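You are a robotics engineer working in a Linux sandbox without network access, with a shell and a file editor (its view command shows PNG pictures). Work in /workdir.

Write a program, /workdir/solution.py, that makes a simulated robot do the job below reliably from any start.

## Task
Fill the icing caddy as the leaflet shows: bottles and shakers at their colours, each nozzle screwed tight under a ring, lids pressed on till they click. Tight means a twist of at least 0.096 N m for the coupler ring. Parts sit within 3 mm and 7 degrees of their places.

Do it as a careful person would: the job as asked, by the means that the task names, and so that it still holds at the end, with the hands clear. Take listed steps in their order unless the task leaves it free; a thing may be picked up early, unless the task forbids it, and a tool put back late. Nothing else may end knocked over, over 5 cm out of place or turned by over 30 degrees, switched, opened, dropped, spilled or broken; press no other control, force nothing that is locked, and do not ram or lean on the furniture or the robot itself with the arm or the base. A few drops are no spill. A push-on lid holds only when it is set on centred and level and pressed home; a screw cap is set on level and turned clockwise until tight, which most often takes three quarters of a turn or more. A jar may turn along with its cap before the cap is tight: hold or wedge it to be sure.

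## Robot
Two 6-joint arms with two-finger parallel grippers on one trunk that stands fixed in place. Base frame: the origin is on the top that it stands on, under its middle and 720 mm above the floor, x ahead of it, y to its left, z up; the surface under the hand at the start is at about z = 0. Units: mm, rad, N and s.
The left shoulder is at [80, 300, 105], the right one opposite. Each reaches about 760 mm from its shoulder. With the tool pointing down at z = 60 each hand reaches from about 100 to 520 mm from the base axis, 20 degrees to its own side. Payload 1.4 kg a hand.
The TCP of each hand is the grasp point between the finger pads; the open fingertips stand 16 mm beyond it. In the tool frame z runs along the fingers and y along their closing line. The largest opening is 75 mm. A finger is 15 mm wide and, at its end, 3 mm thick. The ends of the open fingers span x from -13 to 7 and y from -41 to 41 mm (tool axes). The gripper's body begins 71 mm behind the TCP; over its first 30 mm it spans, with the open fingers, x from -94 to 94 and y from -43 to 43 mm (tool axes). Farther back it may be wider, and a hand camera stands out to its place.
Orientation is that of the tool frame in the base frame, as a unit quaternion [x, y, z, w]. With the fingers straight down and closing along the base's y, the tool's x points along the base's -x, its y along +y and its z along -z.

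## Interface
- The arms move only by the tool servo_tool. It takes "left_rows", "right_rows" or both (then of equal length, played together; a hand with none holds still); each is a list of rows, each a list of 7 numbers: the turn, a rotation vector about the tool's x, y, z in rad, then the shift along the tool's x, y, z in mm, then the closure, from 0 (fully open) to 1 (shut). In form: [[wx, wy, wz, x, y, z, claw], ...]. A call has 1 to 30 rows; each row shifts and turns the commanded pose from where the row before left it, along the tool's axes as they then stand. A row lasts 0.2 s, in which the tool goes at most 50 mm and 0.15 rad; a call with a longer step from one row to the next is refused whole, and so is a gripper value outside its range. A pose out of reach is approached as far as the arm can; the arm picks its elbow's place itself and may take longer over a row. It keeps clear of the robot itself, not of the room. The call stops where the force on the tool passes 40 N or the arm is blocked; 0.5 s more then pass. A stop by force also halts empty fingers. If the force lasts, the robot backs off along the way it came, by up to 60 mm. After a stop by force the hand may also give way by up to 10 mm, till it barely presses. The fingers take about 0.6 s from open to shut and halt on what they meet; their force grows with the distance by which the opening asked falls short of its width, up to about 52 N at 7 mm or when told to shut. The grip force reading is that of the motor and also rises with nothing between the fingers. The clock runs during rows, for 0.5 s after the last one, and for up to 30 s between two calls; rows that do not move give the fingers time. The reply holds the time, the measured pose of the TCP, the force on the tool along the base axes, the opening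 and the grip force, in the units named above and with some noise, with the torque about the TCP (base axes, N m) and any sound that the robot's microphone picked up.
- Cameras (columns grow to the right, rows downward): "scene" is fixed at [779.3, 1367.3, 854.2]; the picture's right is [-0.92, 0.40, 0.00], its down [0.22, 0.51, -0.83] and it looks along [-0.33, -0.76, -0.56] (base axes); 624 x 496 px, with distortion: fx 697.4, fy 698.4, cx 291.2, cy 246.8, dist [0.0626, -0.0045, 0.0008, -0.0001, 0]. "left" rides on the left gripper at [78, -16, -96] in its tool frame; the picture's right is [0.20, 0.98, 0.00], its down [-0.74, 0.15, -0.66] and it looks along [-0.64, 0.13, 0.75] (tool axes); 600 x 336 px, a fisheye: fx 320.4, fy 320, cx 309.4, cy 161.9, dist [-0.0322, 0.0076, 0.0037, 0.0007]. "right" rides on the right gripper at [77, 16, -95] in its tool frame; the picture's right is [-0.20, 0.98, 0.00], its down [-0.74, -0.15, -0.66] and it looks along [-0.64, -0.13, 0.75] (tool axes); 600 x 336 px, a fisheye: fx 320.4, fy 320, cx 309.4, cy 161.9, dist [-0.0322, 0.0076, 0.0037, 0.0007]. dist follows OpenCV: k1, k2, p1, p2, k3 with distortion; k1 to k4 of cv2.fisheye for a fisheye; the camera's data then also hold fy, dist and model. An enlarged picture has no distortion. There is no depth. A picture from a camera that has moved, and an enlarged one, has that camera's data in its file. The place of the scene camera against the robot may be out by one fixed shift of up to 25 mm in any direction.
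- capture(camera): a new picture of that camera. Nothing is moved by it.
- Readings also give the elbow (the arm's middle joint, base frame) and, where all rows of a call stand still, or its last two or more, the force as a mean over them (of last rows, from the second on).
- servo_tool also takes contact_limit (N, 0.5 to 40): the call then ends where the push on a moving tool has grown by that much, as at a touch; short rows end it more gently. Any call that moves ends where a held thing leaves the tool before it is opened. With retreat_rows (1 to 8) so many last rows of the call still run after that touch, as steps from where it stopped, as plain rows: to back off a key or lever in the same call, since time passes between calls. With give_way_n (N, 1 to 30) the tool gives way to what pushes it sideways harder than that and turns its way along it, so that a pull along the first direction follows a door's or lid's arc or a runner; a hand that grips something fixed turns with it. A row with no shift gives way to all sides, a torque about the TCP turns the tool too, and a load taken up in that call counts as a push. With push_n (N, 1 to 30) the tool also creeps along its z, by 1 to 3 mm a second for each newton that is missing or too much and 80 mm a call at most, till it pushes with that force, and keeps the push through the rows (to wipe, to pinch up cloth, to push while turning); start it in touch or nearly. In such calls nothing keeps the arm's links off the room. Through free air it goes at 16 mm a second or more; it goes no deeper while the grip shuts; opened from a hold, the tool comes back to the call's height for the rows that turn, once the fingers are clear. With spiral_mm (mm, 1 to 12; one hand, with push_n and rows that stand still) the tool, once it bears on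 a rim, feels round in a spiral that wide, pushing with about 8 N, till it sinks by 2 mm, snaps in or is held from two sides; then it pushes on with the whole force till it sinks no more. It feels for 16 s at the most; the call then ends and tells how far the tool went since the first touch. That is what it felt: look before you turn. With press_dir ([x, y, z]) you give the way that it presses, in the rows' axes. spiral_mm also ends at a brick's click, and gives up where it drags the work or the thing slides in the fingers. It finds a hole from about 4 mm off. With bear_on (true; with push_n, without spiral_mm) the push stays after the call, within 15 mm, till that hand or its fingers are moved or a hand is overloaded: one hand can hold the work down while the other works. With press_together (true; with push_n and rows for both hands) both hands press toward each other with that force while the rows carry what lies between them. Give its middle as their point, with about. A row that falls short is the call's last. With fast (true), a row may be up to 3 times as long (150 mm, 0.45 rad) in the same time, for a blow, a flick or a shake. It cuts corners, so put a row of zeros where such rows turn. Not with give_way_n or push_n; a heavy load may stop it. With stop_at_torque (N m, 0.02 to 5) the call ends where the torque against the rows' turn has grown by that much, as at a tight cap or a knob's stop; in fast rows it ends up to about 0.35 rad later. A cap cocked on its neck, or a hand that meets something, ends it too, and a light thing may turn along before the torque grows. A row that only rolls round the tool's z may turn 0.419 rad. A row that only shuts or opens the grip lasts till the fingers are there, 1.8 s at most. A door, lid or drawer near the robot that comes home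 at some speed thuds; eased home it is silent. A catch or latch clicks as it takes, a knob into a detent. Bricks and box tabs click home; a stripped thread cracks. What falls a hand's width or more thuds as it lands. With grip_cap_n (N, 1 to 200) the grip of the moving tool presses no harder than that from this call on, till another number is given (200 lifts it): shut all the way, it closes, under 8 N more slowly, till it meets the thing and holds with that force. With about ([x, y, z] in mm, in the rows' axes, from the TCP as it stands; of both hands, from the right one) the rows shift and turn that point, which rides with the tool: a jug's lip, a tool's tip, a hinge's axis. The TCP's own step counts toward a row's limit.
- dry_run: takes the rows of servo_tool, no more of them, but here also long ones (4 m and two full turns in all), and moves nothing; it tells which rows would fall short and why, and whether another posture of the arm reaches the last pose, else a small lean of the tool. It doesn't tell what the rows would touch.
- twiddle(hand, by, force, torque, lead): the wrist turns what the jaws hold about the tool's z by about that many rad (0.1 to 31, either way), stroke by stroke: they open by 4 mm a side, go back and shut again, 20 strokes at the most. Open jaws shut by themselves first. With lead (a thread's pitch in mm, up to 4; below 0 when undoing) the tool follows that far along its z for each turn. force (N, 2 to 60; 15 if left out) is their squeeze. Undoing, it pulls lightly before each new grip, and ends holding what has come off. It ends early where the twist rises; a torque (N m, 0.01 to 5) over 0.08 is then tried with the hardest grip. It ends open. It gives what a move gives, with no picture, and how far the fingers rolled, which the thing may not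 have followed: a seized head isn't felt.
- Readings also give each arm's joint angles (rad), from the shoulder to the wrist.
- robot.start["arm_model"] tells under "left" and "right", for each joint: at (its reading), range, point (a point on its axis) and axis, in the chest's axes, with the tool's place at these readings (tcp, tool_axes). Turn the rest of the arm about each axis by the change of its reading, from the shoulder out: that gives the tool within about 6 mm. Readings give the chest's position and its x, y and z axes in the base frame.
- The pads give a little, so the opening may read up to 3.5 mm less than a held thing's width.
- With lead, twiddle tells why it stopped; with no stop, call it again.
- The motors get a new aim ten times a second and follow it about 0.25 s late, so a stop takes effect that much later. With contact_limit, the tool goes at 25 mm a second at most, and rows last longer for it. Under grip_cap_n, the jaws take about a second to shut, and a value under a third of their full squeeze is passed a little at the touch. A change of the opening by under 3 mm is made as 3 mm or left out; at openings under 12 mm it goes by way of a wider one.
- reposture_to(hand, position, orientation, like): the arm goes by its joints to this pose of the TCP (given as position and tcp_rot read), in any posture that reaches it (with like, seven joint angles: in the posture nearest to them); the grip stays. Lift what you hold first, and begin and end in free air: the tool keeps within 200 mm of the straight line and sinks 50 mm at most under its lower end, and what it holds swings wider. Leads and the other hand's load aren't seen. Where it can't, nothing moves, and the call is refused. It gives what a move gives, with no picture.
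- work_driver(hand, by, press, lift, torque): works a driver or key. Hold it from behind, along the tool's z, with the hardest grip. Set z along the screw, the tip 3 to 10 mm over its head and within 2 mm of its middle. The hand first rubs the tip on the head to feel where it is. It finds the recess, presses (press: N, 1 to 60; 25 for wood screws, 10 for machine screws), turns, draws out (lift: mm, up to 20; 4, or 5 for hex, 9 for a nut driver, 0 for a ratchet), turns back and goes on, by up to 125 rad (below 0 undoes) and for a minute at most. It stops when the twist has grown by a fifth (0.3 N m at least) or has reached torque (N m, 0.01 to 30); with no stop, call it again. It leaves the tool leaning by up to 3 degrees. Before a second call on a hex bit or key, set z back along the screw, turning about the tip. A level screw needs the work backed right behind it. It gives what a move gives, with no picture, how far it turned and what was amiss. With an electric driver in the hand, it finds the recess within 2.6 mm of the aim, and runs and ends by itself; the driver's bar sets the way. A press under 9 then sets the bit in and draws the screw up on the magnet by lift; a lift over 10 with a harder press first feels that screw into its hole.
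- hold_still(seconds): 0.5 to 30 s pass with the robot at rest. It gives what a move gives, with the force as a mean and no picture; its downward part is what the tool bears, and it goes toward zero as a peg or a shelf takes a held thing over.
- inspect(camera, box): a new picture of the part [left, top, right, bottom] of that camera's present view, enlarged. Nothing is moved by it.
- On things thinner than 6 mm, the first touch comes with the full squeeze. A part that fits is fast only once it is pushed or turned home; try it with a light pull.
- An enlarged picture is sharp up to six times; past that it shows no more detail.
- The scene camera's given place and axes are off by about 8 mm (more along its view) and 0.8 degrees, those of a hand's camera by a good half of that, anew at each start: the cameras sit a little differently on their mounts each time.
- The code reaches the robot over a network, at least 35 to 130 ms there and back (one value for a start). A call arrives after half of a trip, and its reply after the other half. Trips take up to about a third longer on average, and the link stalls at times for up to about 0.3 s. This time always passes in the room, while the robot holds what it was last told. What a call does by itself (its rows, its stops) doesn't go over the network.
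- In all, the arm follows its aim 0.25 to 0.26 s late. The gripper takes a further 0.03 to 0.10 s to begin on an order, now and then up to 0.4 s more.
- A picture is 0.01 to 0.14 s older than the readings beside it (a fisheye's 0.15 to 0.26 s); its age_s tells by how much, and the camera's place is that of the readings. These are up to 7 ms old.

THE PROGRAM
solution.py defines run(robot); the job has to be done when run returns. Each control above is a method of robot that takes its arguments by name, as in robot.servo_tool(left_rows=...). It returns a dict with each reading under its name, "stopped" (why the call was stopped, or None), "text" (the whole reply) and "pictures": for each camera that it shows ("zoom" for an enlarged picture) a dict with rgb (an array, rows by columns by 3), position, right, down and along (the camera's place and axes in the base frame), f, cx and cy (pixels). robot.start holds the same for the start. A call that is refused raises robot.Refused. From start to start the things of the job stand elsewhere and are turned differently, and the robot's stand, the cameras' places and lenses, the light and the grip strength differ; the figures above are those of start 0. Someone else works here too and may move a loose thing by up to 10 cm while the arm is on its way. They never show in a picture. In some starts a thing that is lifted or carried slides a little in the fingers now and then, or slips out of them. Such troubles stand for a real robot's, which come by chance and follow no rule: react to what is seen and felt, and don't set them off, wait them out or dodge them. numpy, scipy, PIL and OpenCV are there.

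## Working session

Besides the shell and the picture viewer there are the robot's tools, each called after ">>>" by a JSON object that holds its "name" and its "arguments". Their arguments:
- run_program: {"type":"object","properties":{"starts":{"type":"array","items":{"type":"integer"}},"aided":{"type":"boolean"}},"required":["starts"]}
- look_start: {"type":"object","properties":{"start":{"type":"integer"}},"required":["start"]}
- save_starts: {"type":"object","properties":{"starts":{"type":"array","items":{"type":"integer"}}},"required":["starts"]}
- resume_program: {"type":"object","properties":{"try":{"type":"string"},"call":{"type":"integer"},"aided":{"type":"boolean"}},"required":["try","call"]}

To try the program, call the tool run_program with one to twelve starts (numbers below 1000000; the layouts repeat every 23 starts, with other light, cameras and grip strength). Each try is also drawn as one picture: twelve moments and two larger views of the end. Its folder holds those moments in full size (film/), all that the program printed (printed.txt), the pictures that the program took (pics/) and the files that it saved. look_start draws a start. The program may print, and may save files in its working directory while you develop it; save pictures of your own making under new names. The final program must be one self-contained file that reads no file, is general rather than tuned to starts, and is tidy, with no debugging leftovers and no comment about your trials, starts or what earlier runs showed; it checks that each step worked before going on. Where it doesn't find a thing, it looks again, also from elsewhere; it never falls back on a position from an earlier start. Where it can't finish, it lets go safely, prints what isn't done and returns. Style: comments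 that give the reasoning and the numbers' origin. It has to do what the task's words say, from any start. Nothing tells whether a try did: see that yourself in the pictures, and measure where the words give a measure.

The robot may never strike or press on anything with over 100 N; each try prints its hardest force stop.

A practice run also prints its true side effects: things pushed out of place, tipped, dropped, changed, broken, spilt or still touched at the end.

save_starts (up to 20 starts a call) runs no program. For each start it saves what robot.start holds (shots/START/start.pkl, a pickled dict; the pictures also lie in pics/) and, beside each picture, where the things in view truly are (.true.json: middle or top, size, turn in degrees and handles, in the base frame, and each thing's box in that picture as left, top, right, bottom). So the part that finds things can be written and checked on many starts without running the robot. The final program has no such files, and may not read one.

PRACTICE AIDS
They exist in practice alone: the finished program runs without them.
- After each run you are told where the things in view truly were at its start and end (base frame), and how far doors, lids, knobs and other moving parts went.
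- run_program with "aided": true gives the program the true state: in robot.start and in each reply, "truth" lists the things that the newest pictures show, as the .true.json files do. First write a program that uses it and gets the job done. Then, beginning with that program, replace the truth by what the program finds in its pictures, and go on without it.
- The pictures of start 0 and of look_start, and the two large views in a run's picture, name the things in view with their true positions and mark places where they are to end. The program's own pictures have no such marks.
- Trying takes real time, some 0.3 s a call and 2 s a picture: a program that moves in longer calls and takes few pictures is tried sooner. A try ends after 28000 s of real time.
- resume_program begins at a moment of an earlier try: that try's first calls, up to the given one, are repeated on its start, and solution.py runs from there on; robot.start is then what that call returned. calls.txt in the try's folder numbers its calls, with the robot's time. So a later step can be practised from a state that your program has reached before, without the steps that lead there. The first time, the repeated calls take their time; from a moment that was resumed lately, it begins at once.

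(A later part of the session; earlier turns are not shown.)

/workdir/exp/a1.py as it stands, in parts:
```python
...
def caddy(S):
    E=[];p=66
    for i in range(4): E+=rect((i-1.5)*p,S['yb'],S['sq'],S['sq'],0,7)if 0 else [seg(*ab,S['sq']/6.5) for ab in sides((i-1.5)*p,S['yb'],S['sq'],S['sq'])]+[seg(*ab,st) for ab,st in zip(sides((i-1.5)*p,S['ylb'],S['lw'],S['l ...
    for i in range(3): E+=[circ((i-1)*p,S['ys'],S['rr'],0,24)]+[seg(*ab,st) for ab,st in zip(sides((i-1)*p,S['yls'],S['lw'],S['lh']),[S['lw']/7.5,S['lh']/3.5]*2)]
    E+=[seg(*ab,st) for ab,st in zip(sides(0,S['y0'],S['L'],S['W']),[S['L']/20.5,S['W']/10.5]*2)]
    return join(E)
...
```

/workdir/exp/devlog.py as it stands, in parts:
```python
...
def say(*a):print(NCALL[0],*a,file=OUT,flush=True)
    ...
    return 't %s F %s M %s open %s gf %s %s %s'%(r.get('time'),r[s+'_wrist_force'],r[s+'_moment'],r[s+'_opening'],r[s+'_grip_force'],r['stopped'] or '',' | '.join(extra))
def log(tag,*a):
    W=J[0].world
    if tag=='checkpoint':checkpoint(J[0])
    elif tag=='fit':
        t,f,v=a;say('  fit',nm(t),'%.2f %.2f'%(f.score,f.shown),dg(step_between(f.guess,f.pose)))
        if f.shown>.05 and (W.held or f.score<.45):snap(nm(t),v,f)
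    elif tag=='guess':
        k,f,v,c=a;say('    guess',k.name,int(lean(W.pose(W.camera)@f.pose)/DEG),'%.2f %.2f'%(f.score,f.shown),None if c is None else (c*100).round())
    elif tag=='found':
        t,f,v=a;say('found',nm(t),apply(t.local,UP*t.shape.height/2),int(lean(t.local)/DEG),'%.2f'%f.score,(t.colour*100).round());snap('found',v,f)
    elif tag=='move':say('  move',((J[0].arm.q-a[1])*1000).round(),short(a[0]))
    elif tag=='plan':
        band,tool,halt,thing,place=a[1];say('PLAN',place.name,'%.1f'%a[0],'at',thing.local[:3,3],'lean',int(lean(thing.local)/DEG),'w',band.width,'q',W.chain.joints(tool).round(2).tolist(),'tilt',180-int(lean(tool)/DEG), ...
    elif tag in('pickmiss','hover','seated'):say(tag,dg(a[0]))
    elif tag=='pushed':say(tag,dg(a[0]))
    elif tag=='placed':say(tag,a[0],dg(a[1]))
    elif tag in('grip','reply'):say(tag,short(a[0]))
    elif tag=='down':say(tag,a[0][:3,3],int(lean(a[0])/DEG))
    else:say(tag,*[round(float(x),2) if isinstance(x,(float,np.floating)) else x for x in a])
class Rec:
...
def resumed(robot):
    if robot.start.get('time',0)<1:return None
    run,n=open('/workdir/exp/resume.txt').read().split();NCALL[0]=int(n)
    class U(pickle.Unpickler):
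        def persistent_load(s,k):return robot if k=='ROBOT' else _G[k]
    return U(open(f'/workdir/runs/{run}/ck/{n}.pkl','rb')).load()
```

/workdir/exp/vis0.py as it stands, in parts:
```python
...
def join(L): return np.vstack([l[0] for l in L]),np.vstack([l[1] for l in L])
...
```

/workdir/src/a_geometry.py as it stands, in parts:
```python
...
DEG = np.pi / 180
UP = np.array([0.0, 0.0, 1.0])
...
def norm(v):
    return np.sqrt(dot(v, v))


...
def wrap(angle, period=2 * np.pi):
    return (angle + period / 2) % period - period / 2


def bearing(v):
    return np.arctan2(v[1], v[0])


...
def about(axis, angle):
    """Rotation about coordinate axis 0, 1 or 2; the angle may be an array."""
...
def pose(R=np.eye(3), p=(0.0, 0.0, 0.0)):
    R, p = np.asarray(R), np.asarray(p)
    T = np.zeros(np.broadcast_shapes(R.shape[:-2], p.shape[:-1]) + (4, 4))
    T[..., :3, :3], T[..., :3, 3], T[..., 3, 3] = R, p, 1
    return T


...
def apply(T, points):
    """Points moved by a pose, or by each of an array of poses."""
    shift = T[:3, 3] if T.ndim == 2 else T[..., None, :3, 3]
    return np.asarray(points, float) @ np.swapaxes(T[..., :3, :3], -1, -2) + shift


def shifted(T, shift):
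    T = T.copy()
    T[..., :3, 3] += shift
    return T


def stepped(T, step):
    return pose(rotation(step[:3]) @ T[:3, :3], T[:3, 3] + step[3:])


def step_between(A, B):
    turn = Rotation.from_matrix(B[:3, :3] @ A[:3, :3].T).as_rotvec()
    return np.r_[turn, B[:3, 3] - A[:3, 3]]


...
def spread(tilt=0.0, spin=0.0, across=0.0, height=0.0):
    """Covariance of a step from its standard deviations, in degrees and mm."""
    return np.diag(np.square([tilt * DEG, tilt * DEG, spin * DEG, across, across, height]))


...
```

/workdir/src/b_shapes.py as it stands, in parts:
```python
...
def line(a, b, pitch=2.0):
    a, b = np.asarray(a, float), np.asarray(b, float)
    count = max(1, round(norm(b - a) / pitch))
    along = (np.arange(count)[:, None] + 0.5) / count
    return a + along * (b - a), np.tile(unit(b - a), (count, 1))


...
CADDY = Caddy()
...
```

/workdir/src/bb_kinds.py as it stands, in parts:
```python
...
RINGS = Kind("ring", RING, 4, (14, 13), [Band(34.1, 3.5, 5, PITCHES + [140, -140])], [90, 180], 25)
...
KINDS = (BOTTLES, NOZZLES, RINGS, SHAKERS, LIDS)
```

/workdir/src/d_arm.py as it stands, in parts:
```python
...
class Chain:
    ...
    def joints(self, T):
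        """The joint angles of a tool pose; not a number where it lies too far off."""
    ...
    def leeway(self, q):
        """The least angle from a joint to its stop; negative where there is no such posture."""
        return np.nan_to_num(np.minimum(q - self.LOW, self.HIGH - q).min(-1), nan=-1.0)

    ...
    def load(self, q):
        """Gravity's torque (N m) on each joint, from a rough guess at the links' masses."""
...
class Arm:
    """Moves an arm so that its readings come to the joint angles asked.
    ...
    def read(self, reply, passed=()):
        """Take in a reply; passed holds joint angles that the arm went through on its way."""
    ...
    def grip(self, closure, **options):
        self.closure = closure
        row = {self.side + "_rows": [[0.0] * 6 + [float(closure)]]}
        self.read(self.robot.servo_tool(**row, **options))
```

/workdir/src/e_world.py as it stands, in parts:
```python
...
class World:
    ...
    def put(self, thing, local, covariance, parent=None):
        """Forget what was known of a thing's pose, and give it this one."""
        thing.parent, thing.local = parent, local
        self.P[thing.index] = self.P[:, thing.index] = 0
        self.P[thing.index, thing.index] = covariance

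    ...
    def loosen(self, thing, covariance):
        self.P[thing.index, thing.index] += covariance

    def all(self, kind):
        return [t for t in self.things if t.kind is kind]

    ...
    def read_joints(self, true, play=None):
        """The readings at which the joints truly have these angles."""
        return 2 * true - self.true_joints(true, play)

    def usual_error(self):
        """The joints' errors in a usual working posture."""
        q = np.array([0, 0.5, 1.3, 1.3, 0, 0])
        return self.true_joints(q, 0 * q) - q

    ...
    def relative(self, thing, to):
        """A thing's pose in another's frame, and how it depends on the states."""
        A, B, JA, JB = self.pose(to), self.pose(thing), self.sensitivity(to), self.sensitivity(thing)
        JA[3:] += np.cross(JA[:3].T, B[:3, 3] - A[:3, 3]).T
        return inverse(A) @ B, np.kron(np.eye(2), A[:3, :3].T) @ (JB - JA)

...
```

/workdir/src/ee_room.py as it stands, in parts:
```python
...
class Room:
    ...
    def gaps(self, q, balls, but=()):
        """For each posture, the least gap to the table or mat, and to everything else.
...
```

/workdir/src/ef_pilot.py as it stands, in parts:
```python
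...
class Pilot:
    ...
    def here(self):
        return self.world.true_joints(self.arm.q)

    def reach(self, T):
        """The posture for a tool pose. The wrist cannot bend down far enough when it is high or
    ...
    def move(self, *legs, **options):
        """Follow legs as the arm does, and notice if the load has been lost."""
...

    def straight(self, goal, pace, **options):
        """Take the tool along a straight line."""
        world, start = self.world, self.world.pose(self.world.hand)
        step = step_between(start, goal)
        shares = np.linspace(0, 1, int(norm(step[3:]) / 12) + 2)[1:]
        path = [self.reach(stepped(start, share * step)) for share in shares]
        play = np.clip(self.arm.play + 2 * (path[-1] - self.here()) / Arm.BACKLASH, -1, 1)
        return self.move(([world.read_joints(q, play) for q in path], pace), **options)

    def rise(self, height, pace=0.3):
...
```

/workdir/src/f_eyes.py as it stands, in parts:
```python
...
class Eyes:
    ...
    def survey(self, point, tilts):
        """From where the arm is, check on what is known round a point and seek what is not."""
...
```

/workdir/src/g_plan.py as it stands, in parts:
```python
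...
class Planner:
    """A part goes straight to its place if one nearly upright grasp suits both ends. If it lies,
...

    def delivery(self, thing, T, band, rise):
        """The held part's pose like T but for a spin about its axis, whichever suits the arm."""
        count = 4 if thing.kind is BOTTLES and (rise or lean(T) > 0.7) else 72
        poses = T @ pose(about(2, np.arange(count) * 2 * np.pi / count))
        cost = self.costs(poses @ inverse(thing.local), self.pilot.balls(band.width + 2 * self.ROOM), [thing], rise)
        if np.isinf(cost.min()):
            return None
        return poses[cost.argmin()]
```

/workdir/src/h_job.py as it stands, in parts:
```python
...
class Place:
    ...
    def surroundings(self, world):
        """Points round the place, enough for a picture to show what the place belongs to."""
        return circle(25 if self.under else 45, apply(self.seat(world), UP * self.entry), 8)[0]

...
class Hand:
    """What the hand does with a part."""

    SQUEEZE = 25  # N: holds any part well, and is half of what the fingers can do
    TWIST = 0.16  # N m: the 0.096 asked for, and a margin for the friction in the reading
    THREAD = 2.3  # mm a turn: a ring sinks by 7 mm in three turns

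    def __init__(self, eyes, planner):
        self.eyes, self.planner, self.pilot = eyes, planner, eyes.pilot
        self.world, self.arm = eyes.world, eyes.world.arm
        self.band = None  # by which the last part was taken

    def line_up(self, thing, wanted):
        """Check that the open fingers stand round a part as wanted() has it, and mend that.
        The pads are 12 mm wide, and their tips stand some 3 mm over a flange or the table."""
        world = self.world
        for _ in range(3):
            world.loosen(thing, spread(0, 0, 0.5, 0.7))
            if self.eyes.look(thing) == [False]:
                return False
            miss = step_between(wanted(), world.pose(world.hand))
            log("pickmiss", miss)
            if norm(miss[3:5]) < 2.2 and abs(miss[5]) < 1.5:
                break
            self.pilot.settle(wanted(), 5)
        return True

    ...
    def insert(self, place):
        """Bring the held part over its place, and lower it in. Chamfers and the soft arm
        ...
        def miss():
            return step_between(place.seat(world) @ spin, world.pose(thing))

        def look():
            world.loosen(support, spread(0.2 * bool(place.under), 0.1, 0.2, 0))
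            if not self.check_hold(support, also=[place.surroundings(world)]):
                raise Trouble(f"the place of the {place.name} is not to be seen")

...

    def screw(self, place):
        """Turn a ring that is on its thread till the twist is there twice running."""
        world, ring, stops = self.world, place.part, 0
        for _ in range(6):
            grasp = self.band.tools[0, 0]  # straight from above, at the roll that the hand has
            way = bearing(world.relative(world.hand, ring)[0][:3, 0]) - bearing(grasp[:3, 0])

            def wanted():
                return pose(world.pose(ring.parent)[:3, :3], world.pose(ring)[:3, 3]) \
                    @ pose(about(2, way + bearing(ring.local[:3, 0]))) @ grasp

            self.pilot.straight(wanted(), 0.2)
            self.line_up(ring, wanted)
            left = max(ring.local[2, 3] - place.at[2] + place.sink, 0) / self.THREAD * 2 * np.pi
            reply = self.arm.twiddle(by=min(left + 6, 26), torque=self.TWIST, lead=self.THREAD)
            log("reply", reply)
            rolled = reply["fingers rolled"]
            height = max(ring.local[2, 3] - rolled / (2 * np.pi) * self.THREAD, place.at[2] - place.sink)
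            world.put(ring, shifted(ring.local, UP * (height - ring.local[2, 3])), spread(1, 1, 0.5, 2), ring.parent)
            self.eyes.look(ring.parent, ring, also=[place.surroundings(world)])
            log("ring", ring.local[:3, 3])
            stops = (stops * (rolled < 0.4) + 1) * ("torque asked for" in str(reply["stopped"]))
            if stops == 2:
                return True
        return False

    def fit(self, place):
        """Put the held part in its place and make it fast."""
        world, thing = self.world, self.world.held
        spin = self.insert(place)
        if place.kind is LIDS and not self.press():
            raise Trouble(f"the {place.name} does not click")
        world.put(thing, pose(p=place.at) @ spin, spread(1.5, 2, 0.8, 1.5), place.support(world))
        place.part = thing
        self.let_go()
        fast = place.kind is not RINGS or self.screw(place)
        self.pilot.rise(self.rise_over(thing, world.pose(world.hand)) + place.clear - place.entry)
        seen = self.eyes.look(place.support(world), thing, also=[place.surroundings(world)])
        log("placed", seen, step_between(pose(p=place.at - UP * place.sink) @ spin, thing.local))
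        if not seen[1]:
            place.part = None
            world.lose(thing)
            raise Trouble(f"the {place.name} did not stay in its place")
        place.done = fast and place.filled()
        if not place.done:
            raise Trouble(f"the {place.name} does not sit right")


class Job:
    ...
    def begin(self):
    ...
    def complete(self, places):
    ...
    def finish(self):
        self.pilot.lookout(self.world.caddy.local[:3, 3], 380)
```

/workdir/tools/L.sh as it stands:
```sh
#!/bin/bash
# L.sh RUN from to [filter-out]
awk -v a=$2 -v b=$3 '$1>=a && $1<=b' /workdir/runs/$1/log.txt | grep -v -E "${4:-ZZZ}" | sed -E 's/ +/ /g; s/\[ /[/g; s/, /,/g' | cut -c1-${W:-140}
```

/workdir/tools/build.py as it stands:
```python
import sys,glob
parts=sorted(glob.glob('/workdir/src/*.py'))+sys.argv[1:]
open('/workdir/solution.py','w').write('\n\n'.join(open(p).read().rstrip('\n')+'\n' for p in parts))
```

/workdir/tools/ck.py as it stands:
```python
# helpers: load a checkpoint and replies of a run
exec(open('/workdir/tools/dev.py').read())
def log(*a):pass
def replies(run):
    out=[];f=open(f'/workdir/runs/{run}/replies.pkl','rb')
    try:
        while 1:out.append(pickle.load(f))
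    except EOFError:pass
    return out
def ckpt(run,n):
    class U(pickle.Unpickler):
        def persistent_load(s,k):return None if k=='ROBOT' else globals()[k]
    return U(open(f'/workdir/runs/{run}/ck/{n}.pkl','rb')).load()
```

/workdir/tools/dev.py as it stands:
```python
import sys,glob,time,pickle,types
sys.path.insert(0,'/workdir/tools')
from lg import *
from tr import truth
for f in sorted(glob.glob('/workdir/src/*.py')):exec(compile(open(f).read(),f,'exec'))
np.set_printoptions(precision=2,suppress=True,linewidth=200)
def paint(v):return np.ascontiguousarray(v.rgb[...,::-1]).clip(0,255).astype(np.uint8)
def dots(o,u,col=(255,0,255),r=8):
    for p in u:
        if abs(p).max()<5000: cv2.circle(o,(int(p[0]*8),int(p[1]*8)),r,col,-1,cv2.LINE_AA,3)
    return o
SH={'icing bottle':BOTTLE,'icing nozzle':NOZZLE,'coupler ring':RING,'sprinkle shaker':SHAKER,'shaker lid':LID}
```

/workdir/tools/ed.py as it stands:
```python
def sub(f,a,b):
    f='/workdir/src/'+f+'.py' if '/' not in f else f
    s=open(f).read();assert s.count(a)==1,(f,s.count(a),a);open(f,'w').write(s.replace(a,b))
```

```bash
cd /workdir && W=150 tools/L.sh 022_start3 925 932 "guess"; W=150 tools/L.sh 022_start3 989 1006 "guess"; W=150 tools/L.sh 022_start3 1084 1097 "guess"; W=150 tools/L.sh 022_start3 1128 1143 "guess"
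```

```text
925 move [-2. 3. -16. 6. -4. -1.] t 1360.0 F [3.3,-0.8,0.5] M [0.03,0.03,0.02] open 43.8 gf 0.1 
926 fit shaker 0.75 1.00 rot [0.1 0.9 -0.9] xyz [0.2 -0.9 -0.5]
926 pickmiss rot [0.1 -0.7 0.1] xyz [2.7 0.3 3.4]
927 move [-1. 7. 1. -4. 4. 1.] t 1362.1 F [3.6,0.4,0.6] M [0.0,0.05,0.03] open 43.8 gf 0.0 
928 grip t 1363.5 F [4.4,-1.3,1.7] M [0.03,0.03,0.0] open 31.0 gf 20.7 
929 move [-3. -18. 20. 6. -2. -2.] t 1364.9 F [-3.5,0.3,-1.7] M [0.01,0.0,0.01] open 31.0 gf 20.8 
930 fit shaker 0.73 0.84 rot [-0.7 0.2 0.4] xyz [0.5 -0.3 -2.4]
930 TROUBLE the purple shaker cannot be put in as it is held
931 move [1. 3. -20. -12. 1. 0.] t 1366.8 F [3.1,-1.2,-0.3] M [0.02,-0.07,0.02] open 31.0 gf 20.5 
931 route 4 21.98
932 move [-4. 11. -0. 5. 1. 1.] t 1368.4 F [-1.6,-0.6,0.3] M [-0.02,0.0,-0.02] open 31.0 gf 21.0 
989 fit shaker 0.76 0.85 rot [0.1 -0. -0. ] xyz [0.2 -0.2 -0.8]
989 route 14 15.85
990 move [-3. 12. -11. -2. 7. -5.] t 1446.1 F [-1.1,1.1,-1.4] M [0.05,0.01,0.04] open 30.7 gf 21.6 
991 fit shaker 0.76 0.85 rot [0.1 0. 0. ] xyz [0. -0.1 -0. ]
991 fit Caddy 0.60 0.27 rot [-0.6 -0.2 0.3] xyz [0.6 3.6 2.1]
992 move [-1. 6. -2. -7. 0. 5.] t 1448.3 F [-1.0,-0.9,-0.3] M [0.05,0.02,0.02] open 30.7 gf 21.4 
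993 fit shaker 0.75 0.85 rot [0. -0.1 -0.1] xyz [-0.1 -0. -0.2]
993 fit Caddy 0.63 0.26 rot [0.2 -0.1 -0.1] xyz [0.1 -1.1 -0.5]
993 hover rot [-0.2 -0.5 -0.4] xyz [3.2 -2.6 26.6]
994 move [1. 0. -1. -4. 2. 1.] t 1450.5 F [-0.4,0.1,0.3] M [0.01,0.0,0.05] open 30.7 gf 21.2 
995 fit shaker 0.75 0.86 rot [0. 0. -0.] xyz [-0. -0. -0.1]
995 fit Caddy 0.60 0.25 rot [-0. -0. -0.] xyz [0.2 0.3 -0. ]
995 hover rot [-0.3 -0.2 -0. ] xyz [0.8 -0.8 27. ]
996 move [-4. -38. -37. 48. -3. -5.] t 1453.5 F [-2.2,3.6,17.0] M [-0.77,-0.37,-0.03] open 30.7 gf 21.8 
997 fit shaker 0.75 0.76 rot [0. -0. -0.1] xyz [-0. 0.1 -0.2]
997 pushed rot [-0.9 -1.3 0.2] xyz [2.8 -1.5 14.9]
998 move [1. -1. -1. 10. 4. 1.] t 1455.0 F [-2.0,1.1,-0.9] M [-0.03,-0.03,-0.02] open 30.7 gf 21.9 
999 fit shaker 0.76 0.85 rot [0. 0. 0.] xyz [0. -0. 0.]
999 fit Caddy 0.62 0.24 rot [-0.1 -0.1 -0. ] xyz [-0.3 0.4 0.5]
1000 move [1. -0. 3. -4. -1. 2.] t 1457.2 F [0.0,-0.9,1.1] M [0.03,0.0,0.0] open 30.7 gf 21.5 
1001 fit shaker 0.76 0.85 rot [0. 0. -0.] xyz [-0. -0. -0.]
1001 fit Caddy 0.61 0.24 rot [-0.2 0. -0. ] xyz [0.5 1.1 0.2]
1001 hover rot [0.1 0. 0. ] xyz [-0.3 0.7 26.5]
1002 move [-4. -33. -44. 58. -1. -4.] t 1460.2 F [-3.1,2.1,17.5] M [-0.57,-0.47,0.04] open 30.7 gf 21.5 
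1003 fit shaker 0.75 0.76 rot [-0. -0.1 -0.1] xyz [-0.1 0.1 -0.2]
1003 pushed rot [-0.8 -1.1 0.2] xyz [2.8 -1.1 15.3]
1004 move [2. 5. -3. 11. 0. 0.] t 1461.7 F [-1.2,1.1,-1.3] M [-0.05,-0.07,0.02] open 30.7 gf 21.7 
1005 fit shaker 0.75 0.85 rot [0. 0. 0.] xyz [0. -0. -0.]
1005 fit Caddy 0.61 0.24 rot [-0.3 -0.1 0.1] xyz [-0.3 2.1 0.4]
1006 move [1. 1. -5. 4. -3. -0.] t 1463.9 F [-0.4,0.3,-0.5] M [0.04,0.0,0.0] open 30.7 gf 21.5 
1084 fit lid 0.84 0.91 rot [-0. 0.1 -0.1] xyz [-0.2 -0.7 -0.5]
1084 route 11 18.36
1085 move [-2. 1. 2. -7. -3. 3.] t 1560.5 F [-3.2,0.2,-0.8] M [-0.03,0.01,-0.02] open 33.3 gf 21.2 
1086 fit lid 0.80 0.91 rot [0.1 -0.1 -0.1] xyz [-0.1 0. -0.5]
1086 fit shaker 0.75 0.36 rot [0.1 -0. -0.1] xyz [0.3 0.3 -0.9]
1087 move [-4. -11. 13. -5. -1. -4.] t 1562.7 F [0.3,0.1,0.5] M [0.03,0.01,0.0] open 33.3 gf 21.0 
1088 fit lid 0.82 0.91 rot [0.1 0. 0. ] xyz [-0. -0. -0.2]
1088 fit shaker 0.81 0.15 rot [-0. 0. 0.] xyz [0.9 -0.3 -0. ]
1088 TROUBLE the place of the lid of the purple shaker is not to be seen
1089 move [1. -5. 17. -9. -0. 0.] t 1564.6 F [-2.0,-0.1,-1.3] M [0.01,-0.02,0.0] open 33.3 gf 21.5 
1089 route 13 22.0
1090 move [4. 0. -9. 8. -0. 6.] t 1570.1 F [-3.3,-0.1,0.2] M [0.01,0.05,-0.02] open 33.3 gf 21.5 
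1091 fit lid 0.85 0.91 rot [-0.1 -0. -0. ] xyz [-0. 0. -0.]
1092 move [-1. 3. 4. -1. 2. -2.] t 1571.9 F [-0.3,0.3,0.1] M [0.03,0.02,-0.05] open 33.3 gf 21.4 
1093 move [2. 2. -24. 19. -0. 6.] t 1573.3 F [3.2,0.8,2.7] M [0.03,0.05,0.02] open 33.3 gf 22.0 
1093 down [530.1 304.3 8.2] 0
1096 move [1. -2. -4. 4. 0. 1.] t 1577.0 F [-3.9,-0.2,-1.3] M [-0.01,-0.02,0.0] open 46.1 gf 0.1 
1097 fit lid 0.78 1.00 rot [0.3 0.1 -0. ] xyz [3.1 1. -1.6]
1097 CHECKPOINT 1097
1097 PLAN lid of the purple shaker 2.1 at [527. 304.3 6.1] lean 0 w 34 q [0.01,0.92,0.89,1.22,-0.01,-0.08] tilt 7 halt None
1097 route 7 20.66
1128 move [1. 2. 8. -4. -1. -0.] t 1616.0 F [-0.7,-0.8,-1.1] M [-0.05,0.02,-0.06] open 33.3 gf 21.7 
1129 fit lid 0.85 0.92 rot [-0.1 0. -0.3] xyz [-0.3 -0.1 -0.4]
1129 route 14 18.36
1131 move [-1. -7. 4. -12. -3. 2.] t 1624.1 F [-2.1,1.0,-1.2] M [0.0,0.02,0.01] open 33.3 gf 21.3 
1132 fit lid 0.79 0.92 rot [0. -0.1 -0.1] xyz [-0.1 -0. -0.2]
1132 fit shaker 0.80 0.41 rot [0. -0. -0.] xyz [0.1 0.3 -0.1]
1133 move [-3. -3. 12. -4. -3. -3.] t 1626.3 F [-0.1,-0.8,0.1] M [0.02,-0.02,-0.02] open 33.3 gf 21.6 
1134 fit lid 0.80 0.92 rot [0.1 0. -0. ] xyz [-0. 0. -0.2]
1134 fit shaker 0.78 0.11 rot [0. 0.1 0.1] xyz [0.9 -0.5 -0.4]
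1134 TROUBLE the place of the lid of the brown shaker is not to be seen
1135 move [3. 1. 1. 1. -0. -1.] t 1628.3 F [-0.9,1.1,-1.0] M [-0.03,-0.01,-0.02] open 33.3 gf 21.1 
1135 route 10 22.0
1136 move [2. 1. -10. 4. 2. -2.] t 1633.6 F [0.5,2.6,-0.6] M [0.04,0.01,0.0] open 33.3 gf 21.2 
1137 fit lid 0.85 0.92 rot [-0.1 -0.1 -0. ] xyz [-0.1 -0. 0.1]
1138 move [2. 2. -4. 5. -3. -7.] t 1635.3 F [0.4,0.5,0.6] M [0.01,0.0,-0.02] open 33.3 gf 21.4 
1139 move [2. -5. -4. 13. 2. 2.] t 1636.9 F [0.4,0.7,6.2] M [-0.08,0.02,0.01] open 33.3 gf 21.8 
1139 down [242.6 -46. 5.2] 0
1142 move [4. 3. -4. 5. -1. 1.] t 1640.6 F [0.4,-0.1,-0.9] M [-0.05,-0.01,0.04] open 46.1 gf 0.1 
1143 fit lid 0.85 1.00 rot [0.2 0.2 -0.2] xyz [0.3 0.2 -2.5]
1143 CHECKPOINT 1143
1143 PLAN lid of the brown shaker 1.7 at [242.8 -44.9 6.1] lean 0 w 34 q [-1.16,0.63,1.4,1.12,0.01,0.79] tilt 1 halt None
1143 route 2 20.71
```

```bash
cd /workdir && python3 -c "
import json
d=json.load(open('shots/3/pics/000_scene.true.json')) if __import__('os').path.exists('shots/3/pics/000_scene.true.json') else None
print(json.dumps(d)[:900])"; ls shots/3 shots/3/pics; cat > exp/n3.py <<'E'
exec(open('/workdir/tools/ck.py').read())
for run,n in (('022_start0',310),('022_start3',305),('022_start7',0),('022_start8',348)):
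    ns=sorted(int(os.path.basename(f)[:-4]) for f in glob.glob(f'runs/{run}/ck/*.pkl'));print(ns[:24])
    j=ckpt(run,n or ns[9]);W=j.world
    print(run,W.caddy.local[:3,3],bearing(W.caddy.local[:3,0])/DEG,'r',[int(norm((apply(W.caddy.local,p)-W.chain.base)[:2])) for p in (*CADDY.squares,*CADDY.rounds)],W.usual_error()/DEG,W.errors[24:]/DEG)
    for p in CADDY.squares[[0,1]]:
        out=[]
        for z in (75.5,68.5):
            ring=W.caddy.local@pose(p=p+UP*(z-22));tools=ring@RINGS.bands[0].tools[0];q=W.chain.joints(tools)-W.usual_error();o=np.argsort(q[:,5]);print(' ',z,' '.join('%.1f:%.2f'%(a[5],a[3]) for a in q[o] if abs(a[5])<2.05))
E
export OPENBLAS_NUM_THREADS=1; timeout 100 python3 exp/n3.py | cut -c1-300
```

```text
{"time_s": 0.0, "things": [{"name": "sprinkle shaker", "centre": [640.0, 554.0, 32.0], "size": [32.0, 32.0, 52.0], "yaw": -113.0, "tilt": 0, "foot_top_z": [6.0, 58.0], "box": [211, 361, 228, 386]}, {"name": "icing bottle", "centre": [564.0, 402.0, 49.0], "size": [40.0, 40.0, 86.0], "yaw": -70.0, "tilt": 0, "foot_top_z": [6.0, 92.0], "box": [221, 298, 245, 332]}, {"name": "icing nozzle", "centre": [435.0, 322.0, 22.0], "size": [24.0, 22.0, 32.0], "yaw": 116.0, "tilt": 0, "foot_top_z": [6.0, 38.0], "box": [268, 278, 277, 292]}, {"name": "icing bottle", "centre": [658.0, 339.0, 49.0], "size": [40.0, 40.0, 86.0], "yaw": -135.0, "tilt": 0, "foot_top_z": [6.0, 92.0], "box": [176, 290, 200, 319]}, {"name": "icing nozzle", "centre": [341.0, 246.0, 22.0], "size": [24.0, 22.0, 32.0], "yaw": -51.0, "tilt": 0, "foot_top_z": [6.0, 38.0], "box": [292, 251, 301, 264]}, {"name": "icing bottle", "centre"
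shots/3:
pics
start.pkl

shots/3/pics:
000_left.json
000_left.png
000_left.true.json
000_right.json
000_right.png
000_right.true.json
000_scene.json
000_scene.png
000_scene.true.jsonTraceback (most recent call last):
  File "/workdir/exp/n3.py", line 3, in <module>
    ns=sorted(int(os.path.basename(f)[:-4]) for f in glob.glob(f'runs/{run}/ck/*.pkl'));print(ns[:24])
  File "/workdir/exp/n3.py", line 3, in <genexpr>
    ns=sorted(int(os.path.basename(f)[:-4]) for f in glob.glob(f'runs/{run}/ck/*.pkl'));print(ns[:24])
                  ^^
NameError: name 'os' is not defined. Did you forget to import 'os'?
```

```bash
cd /workdir && sed -i '2i import os' tools/ck.py; export OPENBLAS_NUM_THREADS=1; timeout 100 python3 exp/n3.py | cut -c1-300
```

```text
[62, 92, 112, 132, 153, 175, 186, 207, 229, 254, 257, 288, 310, 329, 352, 375, 417, 445, 555, 634, 680, 781, 804, 828]
022_start0 [371.8  138.16   5.92] -135.0862314225494 r [420, 393, 376, 368, 349, 322, 307] [ 0.42  1.24 -0.17  0.38  2.37  1.42] [ 0.3  -1.32]
  75.5 -2.0:1.37 -1.8:1.39 -1.5:1.42 -1.3:1.46 -1.0:1.50 -0.8:1.54 -0.5:1.58 -0.3:1.61 -0.0:1.62 0.2:1.61 0.4:1.59 0.7:1.55 0.9:1.51 1.2:1.47 1.4:1.43 1.7:1.40 2.0:1.37
  68.5 -2.0:1.34 -1.8:1.36 -1.5:1.39 -1.3:1.43 -1.0:1.47 -0.8:1.51 -0.5:1.54 -0.3:1.57 -0.0:1.58 0.2:1.57 0.4:1.55 0.7:1.51 0.9:1.47 1.2:1.44 1.4:1.40 1.7:1.37 2.0:1.34
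  75.5 -1.9:1.32 -1.6:1.34 -1.4:1.37 -1.1:1.40 -0.9:1.42 -0.6:1.45 -0.4:1.47 -0.2:1.48 0.1:1.48 0.3:1.47 0.5:1.45 0.8:1.43 1.0:1.40 1.3:1.38 1.5:1.35 1.8:1.33
  68.5 -1.9:1.30 -1.6:1.32 -1.4:1.34 -1.1:1.37 -0.9:1.39 -0.6:1.42 -0.4:1.43 -0.2:1.45 0.1:1.45 0.3:1.44 0.5:1.42 0.8:1.40 1.0:1.37 1.3:1.35 1.5:1.32 1.8:1.30
[51, 69, 89, 105, 129, 150, 172, 193, 215, 235, 257, 260, 284, 305, 364, 430, 451, 472, 491, 510, 529, 550, 569, 588]
022_start3 [369.82 143.9    5.96] -134.81287894948863 r [416, 389, 371, 364, 345, 318, 302] [-0.57  0.48  0.05  1.16 -2.38 -1.35] [-0.13 -0.51]
  75.5 -2.0:1.35 -1.7:1.37 -1.5:1.40 -1.2:1.44 -0.9:1.48 -0.7:1.51 -0.5:1.55 -0.2:1.57 0.0:1.58 0.2:1.58 0.5:1.55 0.7:1.52 1.0:1.48 1.2:1.44 1.5:1.41 1.7:1.38 2.0:1.35
  68.5 -2.0:1.32 -1.7:1.34 -1.5:1.37 -1.2:1.41 -0.9:1.44 -0.7:1.48 -0.5:1.51 -0.2:1.54 0.0:1.54 0.2:1.54 0.5:1.52 0.7:1.48 1.0:1.45 1.2:1.41 1.5:1.38 1.7:1.35 2.0:1.32
  75.5 -1.9:1.30 -1.6:1.33 -1.3:1.35 -1.1:1.37 -0.8:1.40 -0.6:1.42 -0.4:1.44 -0.1:1.45 0.1:1.45 0.4:1.44 0.6:1.43 0.8:1.40 1.1:1.38 1.3:1.35 1.6:1.33 1.9:1.31
  68.5 -1.9:1.28 -1.6:1.30 -1.3:1.32 -1.1:1.35 -0.8:1.37 -0.6:1.39 -0.4:1.41 -0.1:1.42 0.1:1.42 0.4:1.41 0.6:1.40 0.8:1.37 1.1:1.35 1.3:1.33 1.6:1.30 1.9:1.28
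[71, 90, 110, 136, 158, 178, 200, 224, 242, 270, 290, 332, 369, 404, 449, 468, 493, 513, 541, 587, 603, 604, 605, 606]
022_start7 [ 321.43 -486.48    6.03] -89.79275844611007 r [308, 333, 367, 408, 261, 297, 341] [ 0.37  1.15  0.02 -1.62  1.11  0.05] [ 0.04 -1.53]
  75.5 -2.0:1.27 -1.7:1.28 -1.5:1.28 -1.2:1.29 -1.0:1.30 -0.7:1.31 -0.5:1.31 -0.3:1.32 -0.0:1.32 0.2:1.32 0.4:1.32 0.7:1.31 0.9:1.30 1.1:1.29 1.4:1.28 1.7:1.28 1.9:1.27
  68.5 -2.0:1.25 -1.7:1.25 -1.5:1.25 -1.2:1.26 -1.0:1.27 -0.7:1.28 -0.5:1.29 -0.3:1.29 -0.0:1.29 0.2:1.29 0.4:1.29 0.7:1.28 0.9:1.27 1.1:1.27 1.4:1.26 1.7:1.25 1.9:1.25
  75.5 -1.9:1.29 -1.7:1.29 -1.4:1.30 -1.1:1.32 -0.9:1.33 -0.7:1.34 -0.4:1.35 -0.2:1.36 0.0:1.36 0.3:1.36 0.5:1.35 0.7:1.34 1.0:1.33 1.2:1.31 1.5:1.30 1.7:1.29 2.0:1.28
  68.5 -1.9:1.26 -1.7:1.27 -1.4:1.28 -1.1:1.29 -0.9:1.30 -0.7:1.31 -0.4:1.32 -0.2:1.33 0.0:1.33 0.3:1.33 0.5:1.32 0.7:1.31 1.0:1.30 1.2:1.29 1.5:1.27 1.7:1.26 2.0:1.26
[84, 102, 122, 143, 167, 188, 208, 229, 251, 271, 295, 306, 330, 348, 414, 459, 498, 543, 566, 590, 606, 626, 648, 661]
022_start8 [368.16 217.44   5.92] -134.34661802071227 r [401, 364, 335, 317, 331, 293, 264] [ 0.04  0.27  0.11  1.49 -1.89  0.61] [-0.06 -0.5 ]
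  75.5 -1.8:1.32 -1.6:1.35 -1.3:1.37 -1.1:1.40 -0.8:1.43 -0.6:1.46 -0.3:1.48 -0.1:1.49 0.1:1.49 0.4:1.48 0.6:1.46 0.8:1.43 1.1:1.40 1.3:1.37 1.6:1.34 1.9:1.32
  68.5 -1.8:1.29 -1.6:1.32 -1.3:1.35 -1.1:1.37 -0.8:1.40 -0.6:1.43 -0.3:1.45 -0.1:1.46 0.1:1.46 0.4:1.44 0.6:1.42 0.8:1.40 1.1:1.37 1.3:1.34 1.6:1.31 1.9:1.29
  75.5 -2.0:1.26 -1.7:1.27 -1.4:1.29 -1.2:1.31 -0.9:1.33 -0.7:1.34 -0.5:1.36 -0.2:1.37 0.0:1.37 0.2:1.37 0.5:1.36 0.7:1.34 1.0:1.32 1.2:1.30 1.5:1.29 1.7:1.27 2.0:1.26
  68.5 -2.0:1.23 -1.7:1.24 -1.4:1.26 -1.2:1.28 -0.9:1.30 -0.7:1.32 -0.5:1.33 -0.2:1.34 0.0:1.34 0.2:1.34 0.5:1.33 0.7:1.31 1.0:1.30 1.2:1.28 1.5:1.26 1.7:1.24 2.0:1.23
```

```bash
cd /workdir && cat tools/ed.py && cat > exp/p1.py <<'E'
import sys;sys.path.insert(0,'tools')
from ed import sub
sub('ef_pilot','''    def straight(self, goal, pace, **options):
        """Take the tool along a straight line."""
        world, start = self.world, self.world.pose(self.world.hand)
        step = step_between(start, goal)
        shares = np.linspace(0, 1, int(norm(step[3:]) / 12) + 2)[1:]
        path = [self.reach(stepped(start, share * step)) for share in shares]
        play = np.clip(self.arm.play + 2 * (path[-1] - self.here()) / Arm.BACKLASH, -1, 1)
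        return self.move(([world.read_joints(q, play) for q in path], pace), **options)
''','''    def along(self, tools, pace, **options):
        """Take the tool through these poses, allowing for each joint's play where it turns about."""
        play, last, path = self.arm.play, self.here(), []
        for q in map(self.reach, tools):
            play, last = np.clip(play + 2 * (q - last) / Arm.BACKLASH, -1, 1), q
            path.append(self.world.read_joints(q, play))
        return self.move((path, pace), **options)

    def straight(self, goal, pace, **options):
        start = self.world.pose(self.world.hand)
        step = step_between(start, goal)
        shares = np.linspace(0, 1, int(norm(step[3:]) / 12) + 2)[1:]
        return self.along([stepped(start, share * step) for share in shares], pace, **options)
''')
s=open('src/h_job.py').read()
a=s.index('    def screw(self, place):');b=s.index('    def fit(self, place):')
s=s[:a]+'''    def screw(self, place):
        """Turn a ring that is on its thread, stroke by stroke, till the twist is there twice
        running. The robot's own twiddle opens the jaws too wide for the nozzles next to it."""
        world, pilot, ring, stops, turned = self.world, self.pilot, place.part, 0, 0.0
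        grasp = self.band.tools[0, 0]

        def tool(turn):
            """The hand straight over the ring, turned so far clockwise."""
            return pose(world.pose(ring.parent)[:3, :3] @ about(2, -turn), world.pose(ring)[:3, 3]) @ grasp

        def turn_now():
            """The hand's present turn, counted as the stroke's are."""
            turn = bearing(grasp[:3, 0]) - bearing(world.relative(world.hand, ring.parent)[0][:3, 0])
            roll = world.chain.joints(tool(first))[5]
            return first + wrap(turn - first - pilot.here()[5] + roll) + pilot.here()[5] - roll

        def arc(start, end):
            return np.linspace(start, end, int(abs(end - start) / 0.15) + 2)[1:]

        first, last = self.planner.stroke(ring, tool)
        log("stroke", first, last, last - first)
        while turned < 2 * 7 / self.THREAD * 2 * np.pi:
            pilot.straight(tool(turn_now()), 0.2)
            pilot.along([tool(turn) for turn in arc(turn_now(), first)], 0.9)
            self.eyes.look(ring.parent, ring, also=[place.surroundings(world)])
            log("ring", ring.local[:3, 3], step_between(tool(first), world.pose(world.hand)))
            if not self.line_up(ring, lambda: tool(first), 2.5):
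                return False
            self.arm.grip(1.0, grip_cap_n=self.GRIP)
            start = turn_now()
            path = [shifted(tool(turn), -UP * (turn - start) / (2 * np.pi) * self.THREAD) for turn in arc(start, last)]
            pilot.along(path, 0.8, learn=False, stop_at_torque=self.TWIST)
            reply, rolled = self.arm.reply, turn_now() - start
            turned += max(rolled, 0.3)
            log("reply", reply)
            log("rolled", rolled, turned)
            self.arm.grip(1 - (self.band.width + 2 * Planner.ROOM) / Arm.OPEN)
            height = max(ring.local[2, 3] - rolled / (2 * np.pi) * self.THREAD, place.at[2] - place.sink)
            world.put(ring, shifted(ring.local, UP * (height - ring.local[2, 3])), spread(1, 1, 0.5, 1), ring.parent)
            world.loosen(ring.parent, spread(0.7, 1, 0.4, 0))
            stops = (stops * (rolled < 0.4) + 1) * bool(reply["stopped"])
            if stops == 2:
                return True
        return False

'''+s[b:]
s=s.replace('''    THREAD = 2.3''','''    GRIP = 32
    THREAD = 2.3''').replace('TWIST = 0.16','TWIST = 0.14')
s=s.replace('def line_up(self, thing, wanted):','def line_up(self, thing, wanted, depth=1.5):').replace('abs(miss[5]) < 1.5','abs(miss[5]) < depth')
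open('src/h_job.py','w').write(s)
sub('g_plan','''    def delivery(self''','''    def stroke(self, ring, tool):
        """The first and last turn of the longest stroke for which tool(turn) has room. Where
        there is hardly any, the wrist's last stretch of roll is taken, as it needs least reach."""
        turns = np.arange(-36, 36) * 5 * DEG
        tools = np.array([tool(turn) for turn in turns])
        q = self.chain.joints(tools) - self.world.usual_error()
        order = np.argsort(np.nan_to_num(q[:, 5], nan=9))
        turns, tools, q = np.unwrap(turns[order]), tools[order], q[order]
        able = self.chain.leeway(q) > 0.05
        balls = self.pilot.balls(ring.kind.bands[0].width + 2 * self.ROOM)
        able[able] = self.room.gaps(self.chain.joints(tools[able]), balls, [ring, ring.parent])[1] > 5
        runs = [list(run) for room, run in itertools.groupby(range(len(able)), able.__getitem__) if room]
        run = max(runs, key=len, default=[])
        if len(run) < 8:
            run = np.flatnonzero((q[:, 5] > 1.3) & (q[:, 5] < 2))
        return turns[run[0]], turns[run[-1]]

    def delivery(self''')
E
python3 exp/p1.py && cat > exp/main.py <<'E'
def run(robot):
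    robot=Rec(robot);j=J[0]=resumed(robot)
    try:
        if not j:j=J[0]=Job(robot);j.begin();say('cpu',time.process_time(),{k.name:len(j.world.all(k)) for k in KINDS})
        say('caddy',j.world.caddy.local[:3,3],bearing(j.world.caddy.local[:3,0])/DEG)
        for places in j.steps[:3]:j.complete(places)
        j.finish()
        j.eyes.survey(j.world.caddy.local[:3,3],{k:0 for k in KINDS})
        say('caddy',j.world.caddy.local[:3,3],bearing(j.world.caddy.local[:3,0])/DEG)
    except Abort:print('ABORT')
    except Exception:
        say(traceback.format_exc());print('CRASH',traceback.format_exc()[-300:])
    print('undone',[p.name for p in sum(j.steps,[]) if not p.done],'cpu',int(time.process_time()))
E
python3 - <<'E'
s=open('/workdir/exp/devlog.py').read()
s=s.replace("def log(tag,*a):\n    W=J[0].world\n","class Abort(BaseException):pass\nNT=[0];MAXT=[3]\ndef log(tag,*a):\n    W=J[0].world\n    if tag=='TROUBLE':\n        NT[0]+=1\n        if NT[0]>MAXT[0]:say('TROUBLE',a[0]);raise Abort\n")
open('/workdir/exp/devlog.py','w').write(s)
E
python3 tools/build.py exp/devlog.py exp/main.py; echo "022_start3 305" > exp/resume.txt
```

```text
def sub(f,a,b):
    f='/workdir/src/'+f+'.py' if '/' not in f else f
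    s=open(f).read();assert s.count(a)==1,(f,s.count(a),a);open(f,'w').write(s.replace(a,b))
```

>>> {"name": "resume_program", "arguments": {"try": "022_start3", "call": 305}}

```text
start 3: the program ran to its end; ended at 1101 s after 430 calls; force stops 0; side effects: none; picture: runs/023_start3/film.png
truly, at the start (base frame, mm): sprinkle shaker middle [640.0, 554.0, 32.0], turned -113.0 degrees; icing bottle middle [564.0, 402.0, 49.0], turned -70.0 degrees; icing nozzle middle [435.0, 322.0, 22.0], turned 116.0 degrees; icing bottle middle [658.0, 339.0, 49.0], turned -135.0 degrees; icing nozzle middle [341.0, 246.0, 22.0], turned -51.0 degrees; icing bottle middle [670.0, 405.0, 49.0], turned -126.0 degrees; icing nozzle middle [257.0, 256.0, 22.0], turned 112.0 degrees; icing bottle middle [731.0, 433.0, 49.0], turned -58.0 degrees; icing nozzle middle [219.0, 234.0, 19.0], turned -137.0 degrees; sprinkle shaker middle [473.0, 618.0, 26.0], turned 64.0 degrees; sprinkle shaker middle [394.0, 464.0, 16.0], turned -136.0 degrees; coupler ring middle [209.0, 53.0, 14.0], turned -135.0 degrees; coupler ring middle [170.0, -6.0, 14.0], turned 34.0 degrees; coupler ring middle [139.0, 215.0, 8.0], turned -175.0 degrees; coupler ring middle [110.0, 53.0, 14.0], turned -135.0 degrees; shaker lid middle [258.0, 4.0, 13.0], turned -135.0 degrees
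truly, at the end (base frame, mm): sprinkle shaker middle [640.0, 554.0, 32.0], turned -113.0 degrees; icing bottle middle [466.0, 185.0, 55.0], turned -137.0 degrees; icing nozzle middle [466.0, 184.0, 106.0], turned 80.0 degrees; icing bottle middle [421.0, 140.0, 55.0], turned -137.0 degrees; icing nozzle middle [376.0, 95.0, 106.0], turned -35.0 degrees; icing bottle middle [377.0, 94.0, 55.0], turned 135.0 degrees; icing nozzle middle [421.0, 140.0, 106.0], turned -151.0 degrees; icing bottle middle [331.0, 49.0, 55.0], turned -137.0 degrees; icing nozzle middle [331.0, 49.0, 106.0], turned -6.0 degrees; sprinkle shaker middle [473.0, 618.0, 26.0], turned 64.0 degrees; sprinkle shaker middle [394.0, 464.0, 16.0], turned -136.0 degrees; coupler ring middle [377.0, 94.0, 88.0], turned -125.0 degrees; coupler ring middle [421.0, 140.0, 88.0], turned 78.0 degrees; coupler ring middle [331.0, 49.0, 88.0], turned -150.0 degrees; coupler ring middle [466.0, 185.0, 88.0], turned -85.0 degrees; shaker lid middle [258.0, 3.0, 13.0], turned -135.0 degrees
undone ['red shaker', 'purple shaker', 'brown shaker', 'lid of the red shaker', 'lid of the purple shaker', 'lid of the brown shaker'] cpu 18
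```

```bash
cd /workdir; grep -E "^[0-9]+ (stroke|ring|reply|rolled|placed|caddy|pickmiss|pushed|TROUBLE)" runs/023_start3/log.txt | sed -E 's/ +/ /g; s/\[ /[/g; s/, /,/g' | cut -c1-150 | awk 'NR<=24 || (NR>=46 && NR<=100)'; tail -n 1 runs/023_start3/log.txt
```

```text
305 caddy [369.8 143.9 6. ] -134.81287894948863
310 pickmiss rot [0. -0. 0.] xyz [1. -1. -0.9]
321 pushed rot [-0.2 -0.3 0.1] xyz [-0.1 0.4 -0.6]
323 stroke 3.67 4.63 0.96
326 ring [0. -0.4 75.2] [-0. 0. -0. 2.3 -0. -0.5]
327 pickmiss rot [-0.4 0.4 0.1] xyz [2.9 0.1 -0.7]
329 pickmiss rot [0.1 0.3 0.1] xyz [-1.1 0.1 -1.2]
331 reply t 399.8 F [-1.2,0.4,-2.9] M [0.02,-0.04,0.01] open 32.3 gf 32.2 
331 rolled 0.95 0.95
335 ring [-0.1 -0.2 74.9] [-0. 0. 0. -0.9 -0.5 -1.5]
336 pickmiss rot [-1. 0.1 1.6] xyz [0. -0.3 -1.7]
338 reply t 410.7 F [-3.6,1.4,-0.5] M [-0.03,-0.06,0.0] open 32.6 gf 32.4 
338 rolled 0.98 1.93
342 ring [-0.1 -0.3 74.7] [-0. -0. 0. 0.2 -2.3 3.3]
343 pickmiss rot [-0.4 -0.6 0.4] xyz [0.6 -2.4 2.8]
345 pickmiss rot [0. -0.1 0.1] xyz [-1. -1.3 0.5]
347 reply t 423.4 F [-1.6,-0.6,0.3] M [-0.03,-0.05,0.06] open 32.6 gf 28.3 
347 rolled 0.95 2.89
351 ring [-0.2 -0.1 74.4] [-0. 0. -0. 0. -0.3 0.4]
352 pickmiss rot [-1.8 0.5 -0.8] xyz [0.8 -0.2 0.2]
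354 reply t 434.2 F [-2.8,1.4,0.5] M [-0.02,-0.06,0.05] open 32.6 gf 32.3 
354 rolled 0.94 3.82
358 ring [-0.3 0.1 74.1] [0. -0. -0. -2.6 -2.2 -1.6]
359 pickmiss rot [0.9 -0.7 -0.9] xyz [-1.6 -2.1 -1.7]
398 pickmiss rot [-1.6 0.6 -0.1] xyz [1.1 -0.5 0.1]
400 reply t 504.9 F [-3.8,1.3,0.8] M [-0.08,-0.03,0.04] open 32.3 gf 31.9 
400 rolled 0.95 9.53
404 ring [-0.3 0.3 72.7] [0. -0. -0. 1.2 -3.5 2. ]
405 pickmiss rot [0.6 -1.4 -1.1] xyz [1.8 -3.5 2.2]
407 pickmiss rot [-2.2 -7.3 0.1] xyz [-1.6 -0.4 0.8]
409 reply t 519.1 F [-1.0,0.3,-0.6] M [-0.03,-0.08,0.05] open 32.3 gf 28.9 
409 rolled 0.95 10.48
413 ring [-0.5 0.3 71.7] [-0. -0.1 -0. -2.4 -0.5 0.1]
414 pickmiss rot [-0.3 -4.4 0.1] xyz [-0.8 -0.8 -0.6]
416 reply t 531.1 F [-3.1,1.0,0.5] M [-0.06,-0.1,0.01] open 32.6 gf 30.4 
416 rolled 0.96 11.43
420 ring [-0.8 0.1 71.3] [0. -0. 0. 2.9 -0.4 1.9]
421 pickmiss rot [0. -0.3 1.2] xyz [3.3 -0. 1.6]
423 pickmiss rot [0. -0.1 0.1] xyz [0.7 -0.4 -1.4]
425 reply t 542.8 F [-2.4,0.5,-2.5] M [-0.02,-0.09,0.05] open 32.6 gf 32.5 
425 rolled 0.95 12.38
429 ring [-0.4 0.1 71.2] [-0. 0. 0. 0.9 -0.6 0.4]
430 pickmiss rot [-0.2 0. 1.7] xyz [1.2 -0.7 0.3]
432 reply t 554.6 F [-1.9,0.1,-0.4] M [-0.06,-0.02,0.03] open 32.6 gf 28.1 
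432 rolled 0.98 13.37
436 ring [-0. 0.2 71.1] [-0. 0. 0. -0.7 -0.2 1.7]
437 pickmiss rot [-1.6 0.2 0.6] xyz [-0.3 0.1 1.5]
439 reply t 565.0 F [-1.4,1.1,0.1] M [-0.02,-0.06,0.01] open 32.6 gf 32.5 
439 rolled 0.96 14.32
443 ring [-0.1 0.3 70.9] [0. -0. -0. -1.5 -2.9 0.3]
444 pickmiss rot [1. -0.9 -1.2] xyz [-0.9 -2.9 0.4]
446 pickmiss rot [0. 0.1 0.1] xyz [1.1 -0.4 -0.6]
448 reply t 577.1 F [-3.0,-0.2,-2.4] M [-0.04,-0.06,0.02] open 32.3 gf 31.9 
448 rolled 0.95 15.27
452 ring [-0.3 0.2 70.5] [-0. 0. 0. 0.8 -1.7 0.2]
453 pickmiss rot [-1.3 0.3 1. ] xyz [1.2 -2. 0.2]
455 pickmiss rot [-0.1 -0.2 0.2] xyz [0.7 1.2 3.1]
457 pickmiss rot [0.2 0.2 0.2] xyz [-1. 1. -0.1]
459 reply t 591.0 F [-1.4,-0.2,-2.0] M [0.0,-0.07,0.04] open 32.0 gf 32.0 
459 rolled 0.96 16.23
463 ring [-0.3 0.3 70. ] [-0. -0. 0. 2. -0.4 1.3]
464 pickmiss rot [-1. -0.3 0.3] xyz [2.3 -0.2 1.1]
466 pickmiss rot [-0.1 -0.1 0.1] xyz [0.5 -0.1 1.6]
468 reply t 602.9 F [-2.9,0.1,-1.2] M [-0.05,-0.07,0.02] open 32.6 gf 32.1 
468 rolled 0.95 17.18
472 ring [-0.5 0.6 70. ] [0. -0. -0. -0.3 -2.6 -0.5]
473 pickmiss rot [0.6 -0.3 -0.8] xyz [0. -2.7 -0.1]
475 pickmiss rot [-3.6 -12.9 0.2] xyz [-3.8 0.1 -0.7]
477 pickmiss rot [-1. -4. -0.3] xyz [-1.6 0.7 -1.2]
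479 reply t 619.5 F [-3.5,0.7,-2.5] M [-0.02,-0.06,0.01] open 33.3 gf 31.3 
479 rolled 0.94 18.12
483 ring [-0.7 0.6 69. ] [-0. -0.1 -0. -4.1 0.8 -0.4]
484 pickmiss rot [-0.4 -5.3 -0.5] xyz [-1.4 0.3 -0.7]
486 reply t 631.9 F [-1.9,0.9,-0.3] M [-0.04,-0.06,0.13] open 32.0 gf 31.6 
486 rolled 0.93 19.06
490 ring [-1.3 0. 68.9] [-0.1 -0.2 0. -6.2 1.1 2.2]
491 pickmiss rot [-3.1 -13.2 0.4] xyz [-5.7 1. 1.9]
493 pickmiss rot [-0.6 -1.3 0.2] xyz [0.4 0.7 0.9]
495 reply t 643.2 F [1.2,-0.3,3.4] M [0.05,-0.03,-0.05] open 32.3 gf 32.8 stopped in row 4 (left hand): the torque grew by the amount asked; the comma
735 caddy [369.6 144.    6. ] -134.84563632825737
```

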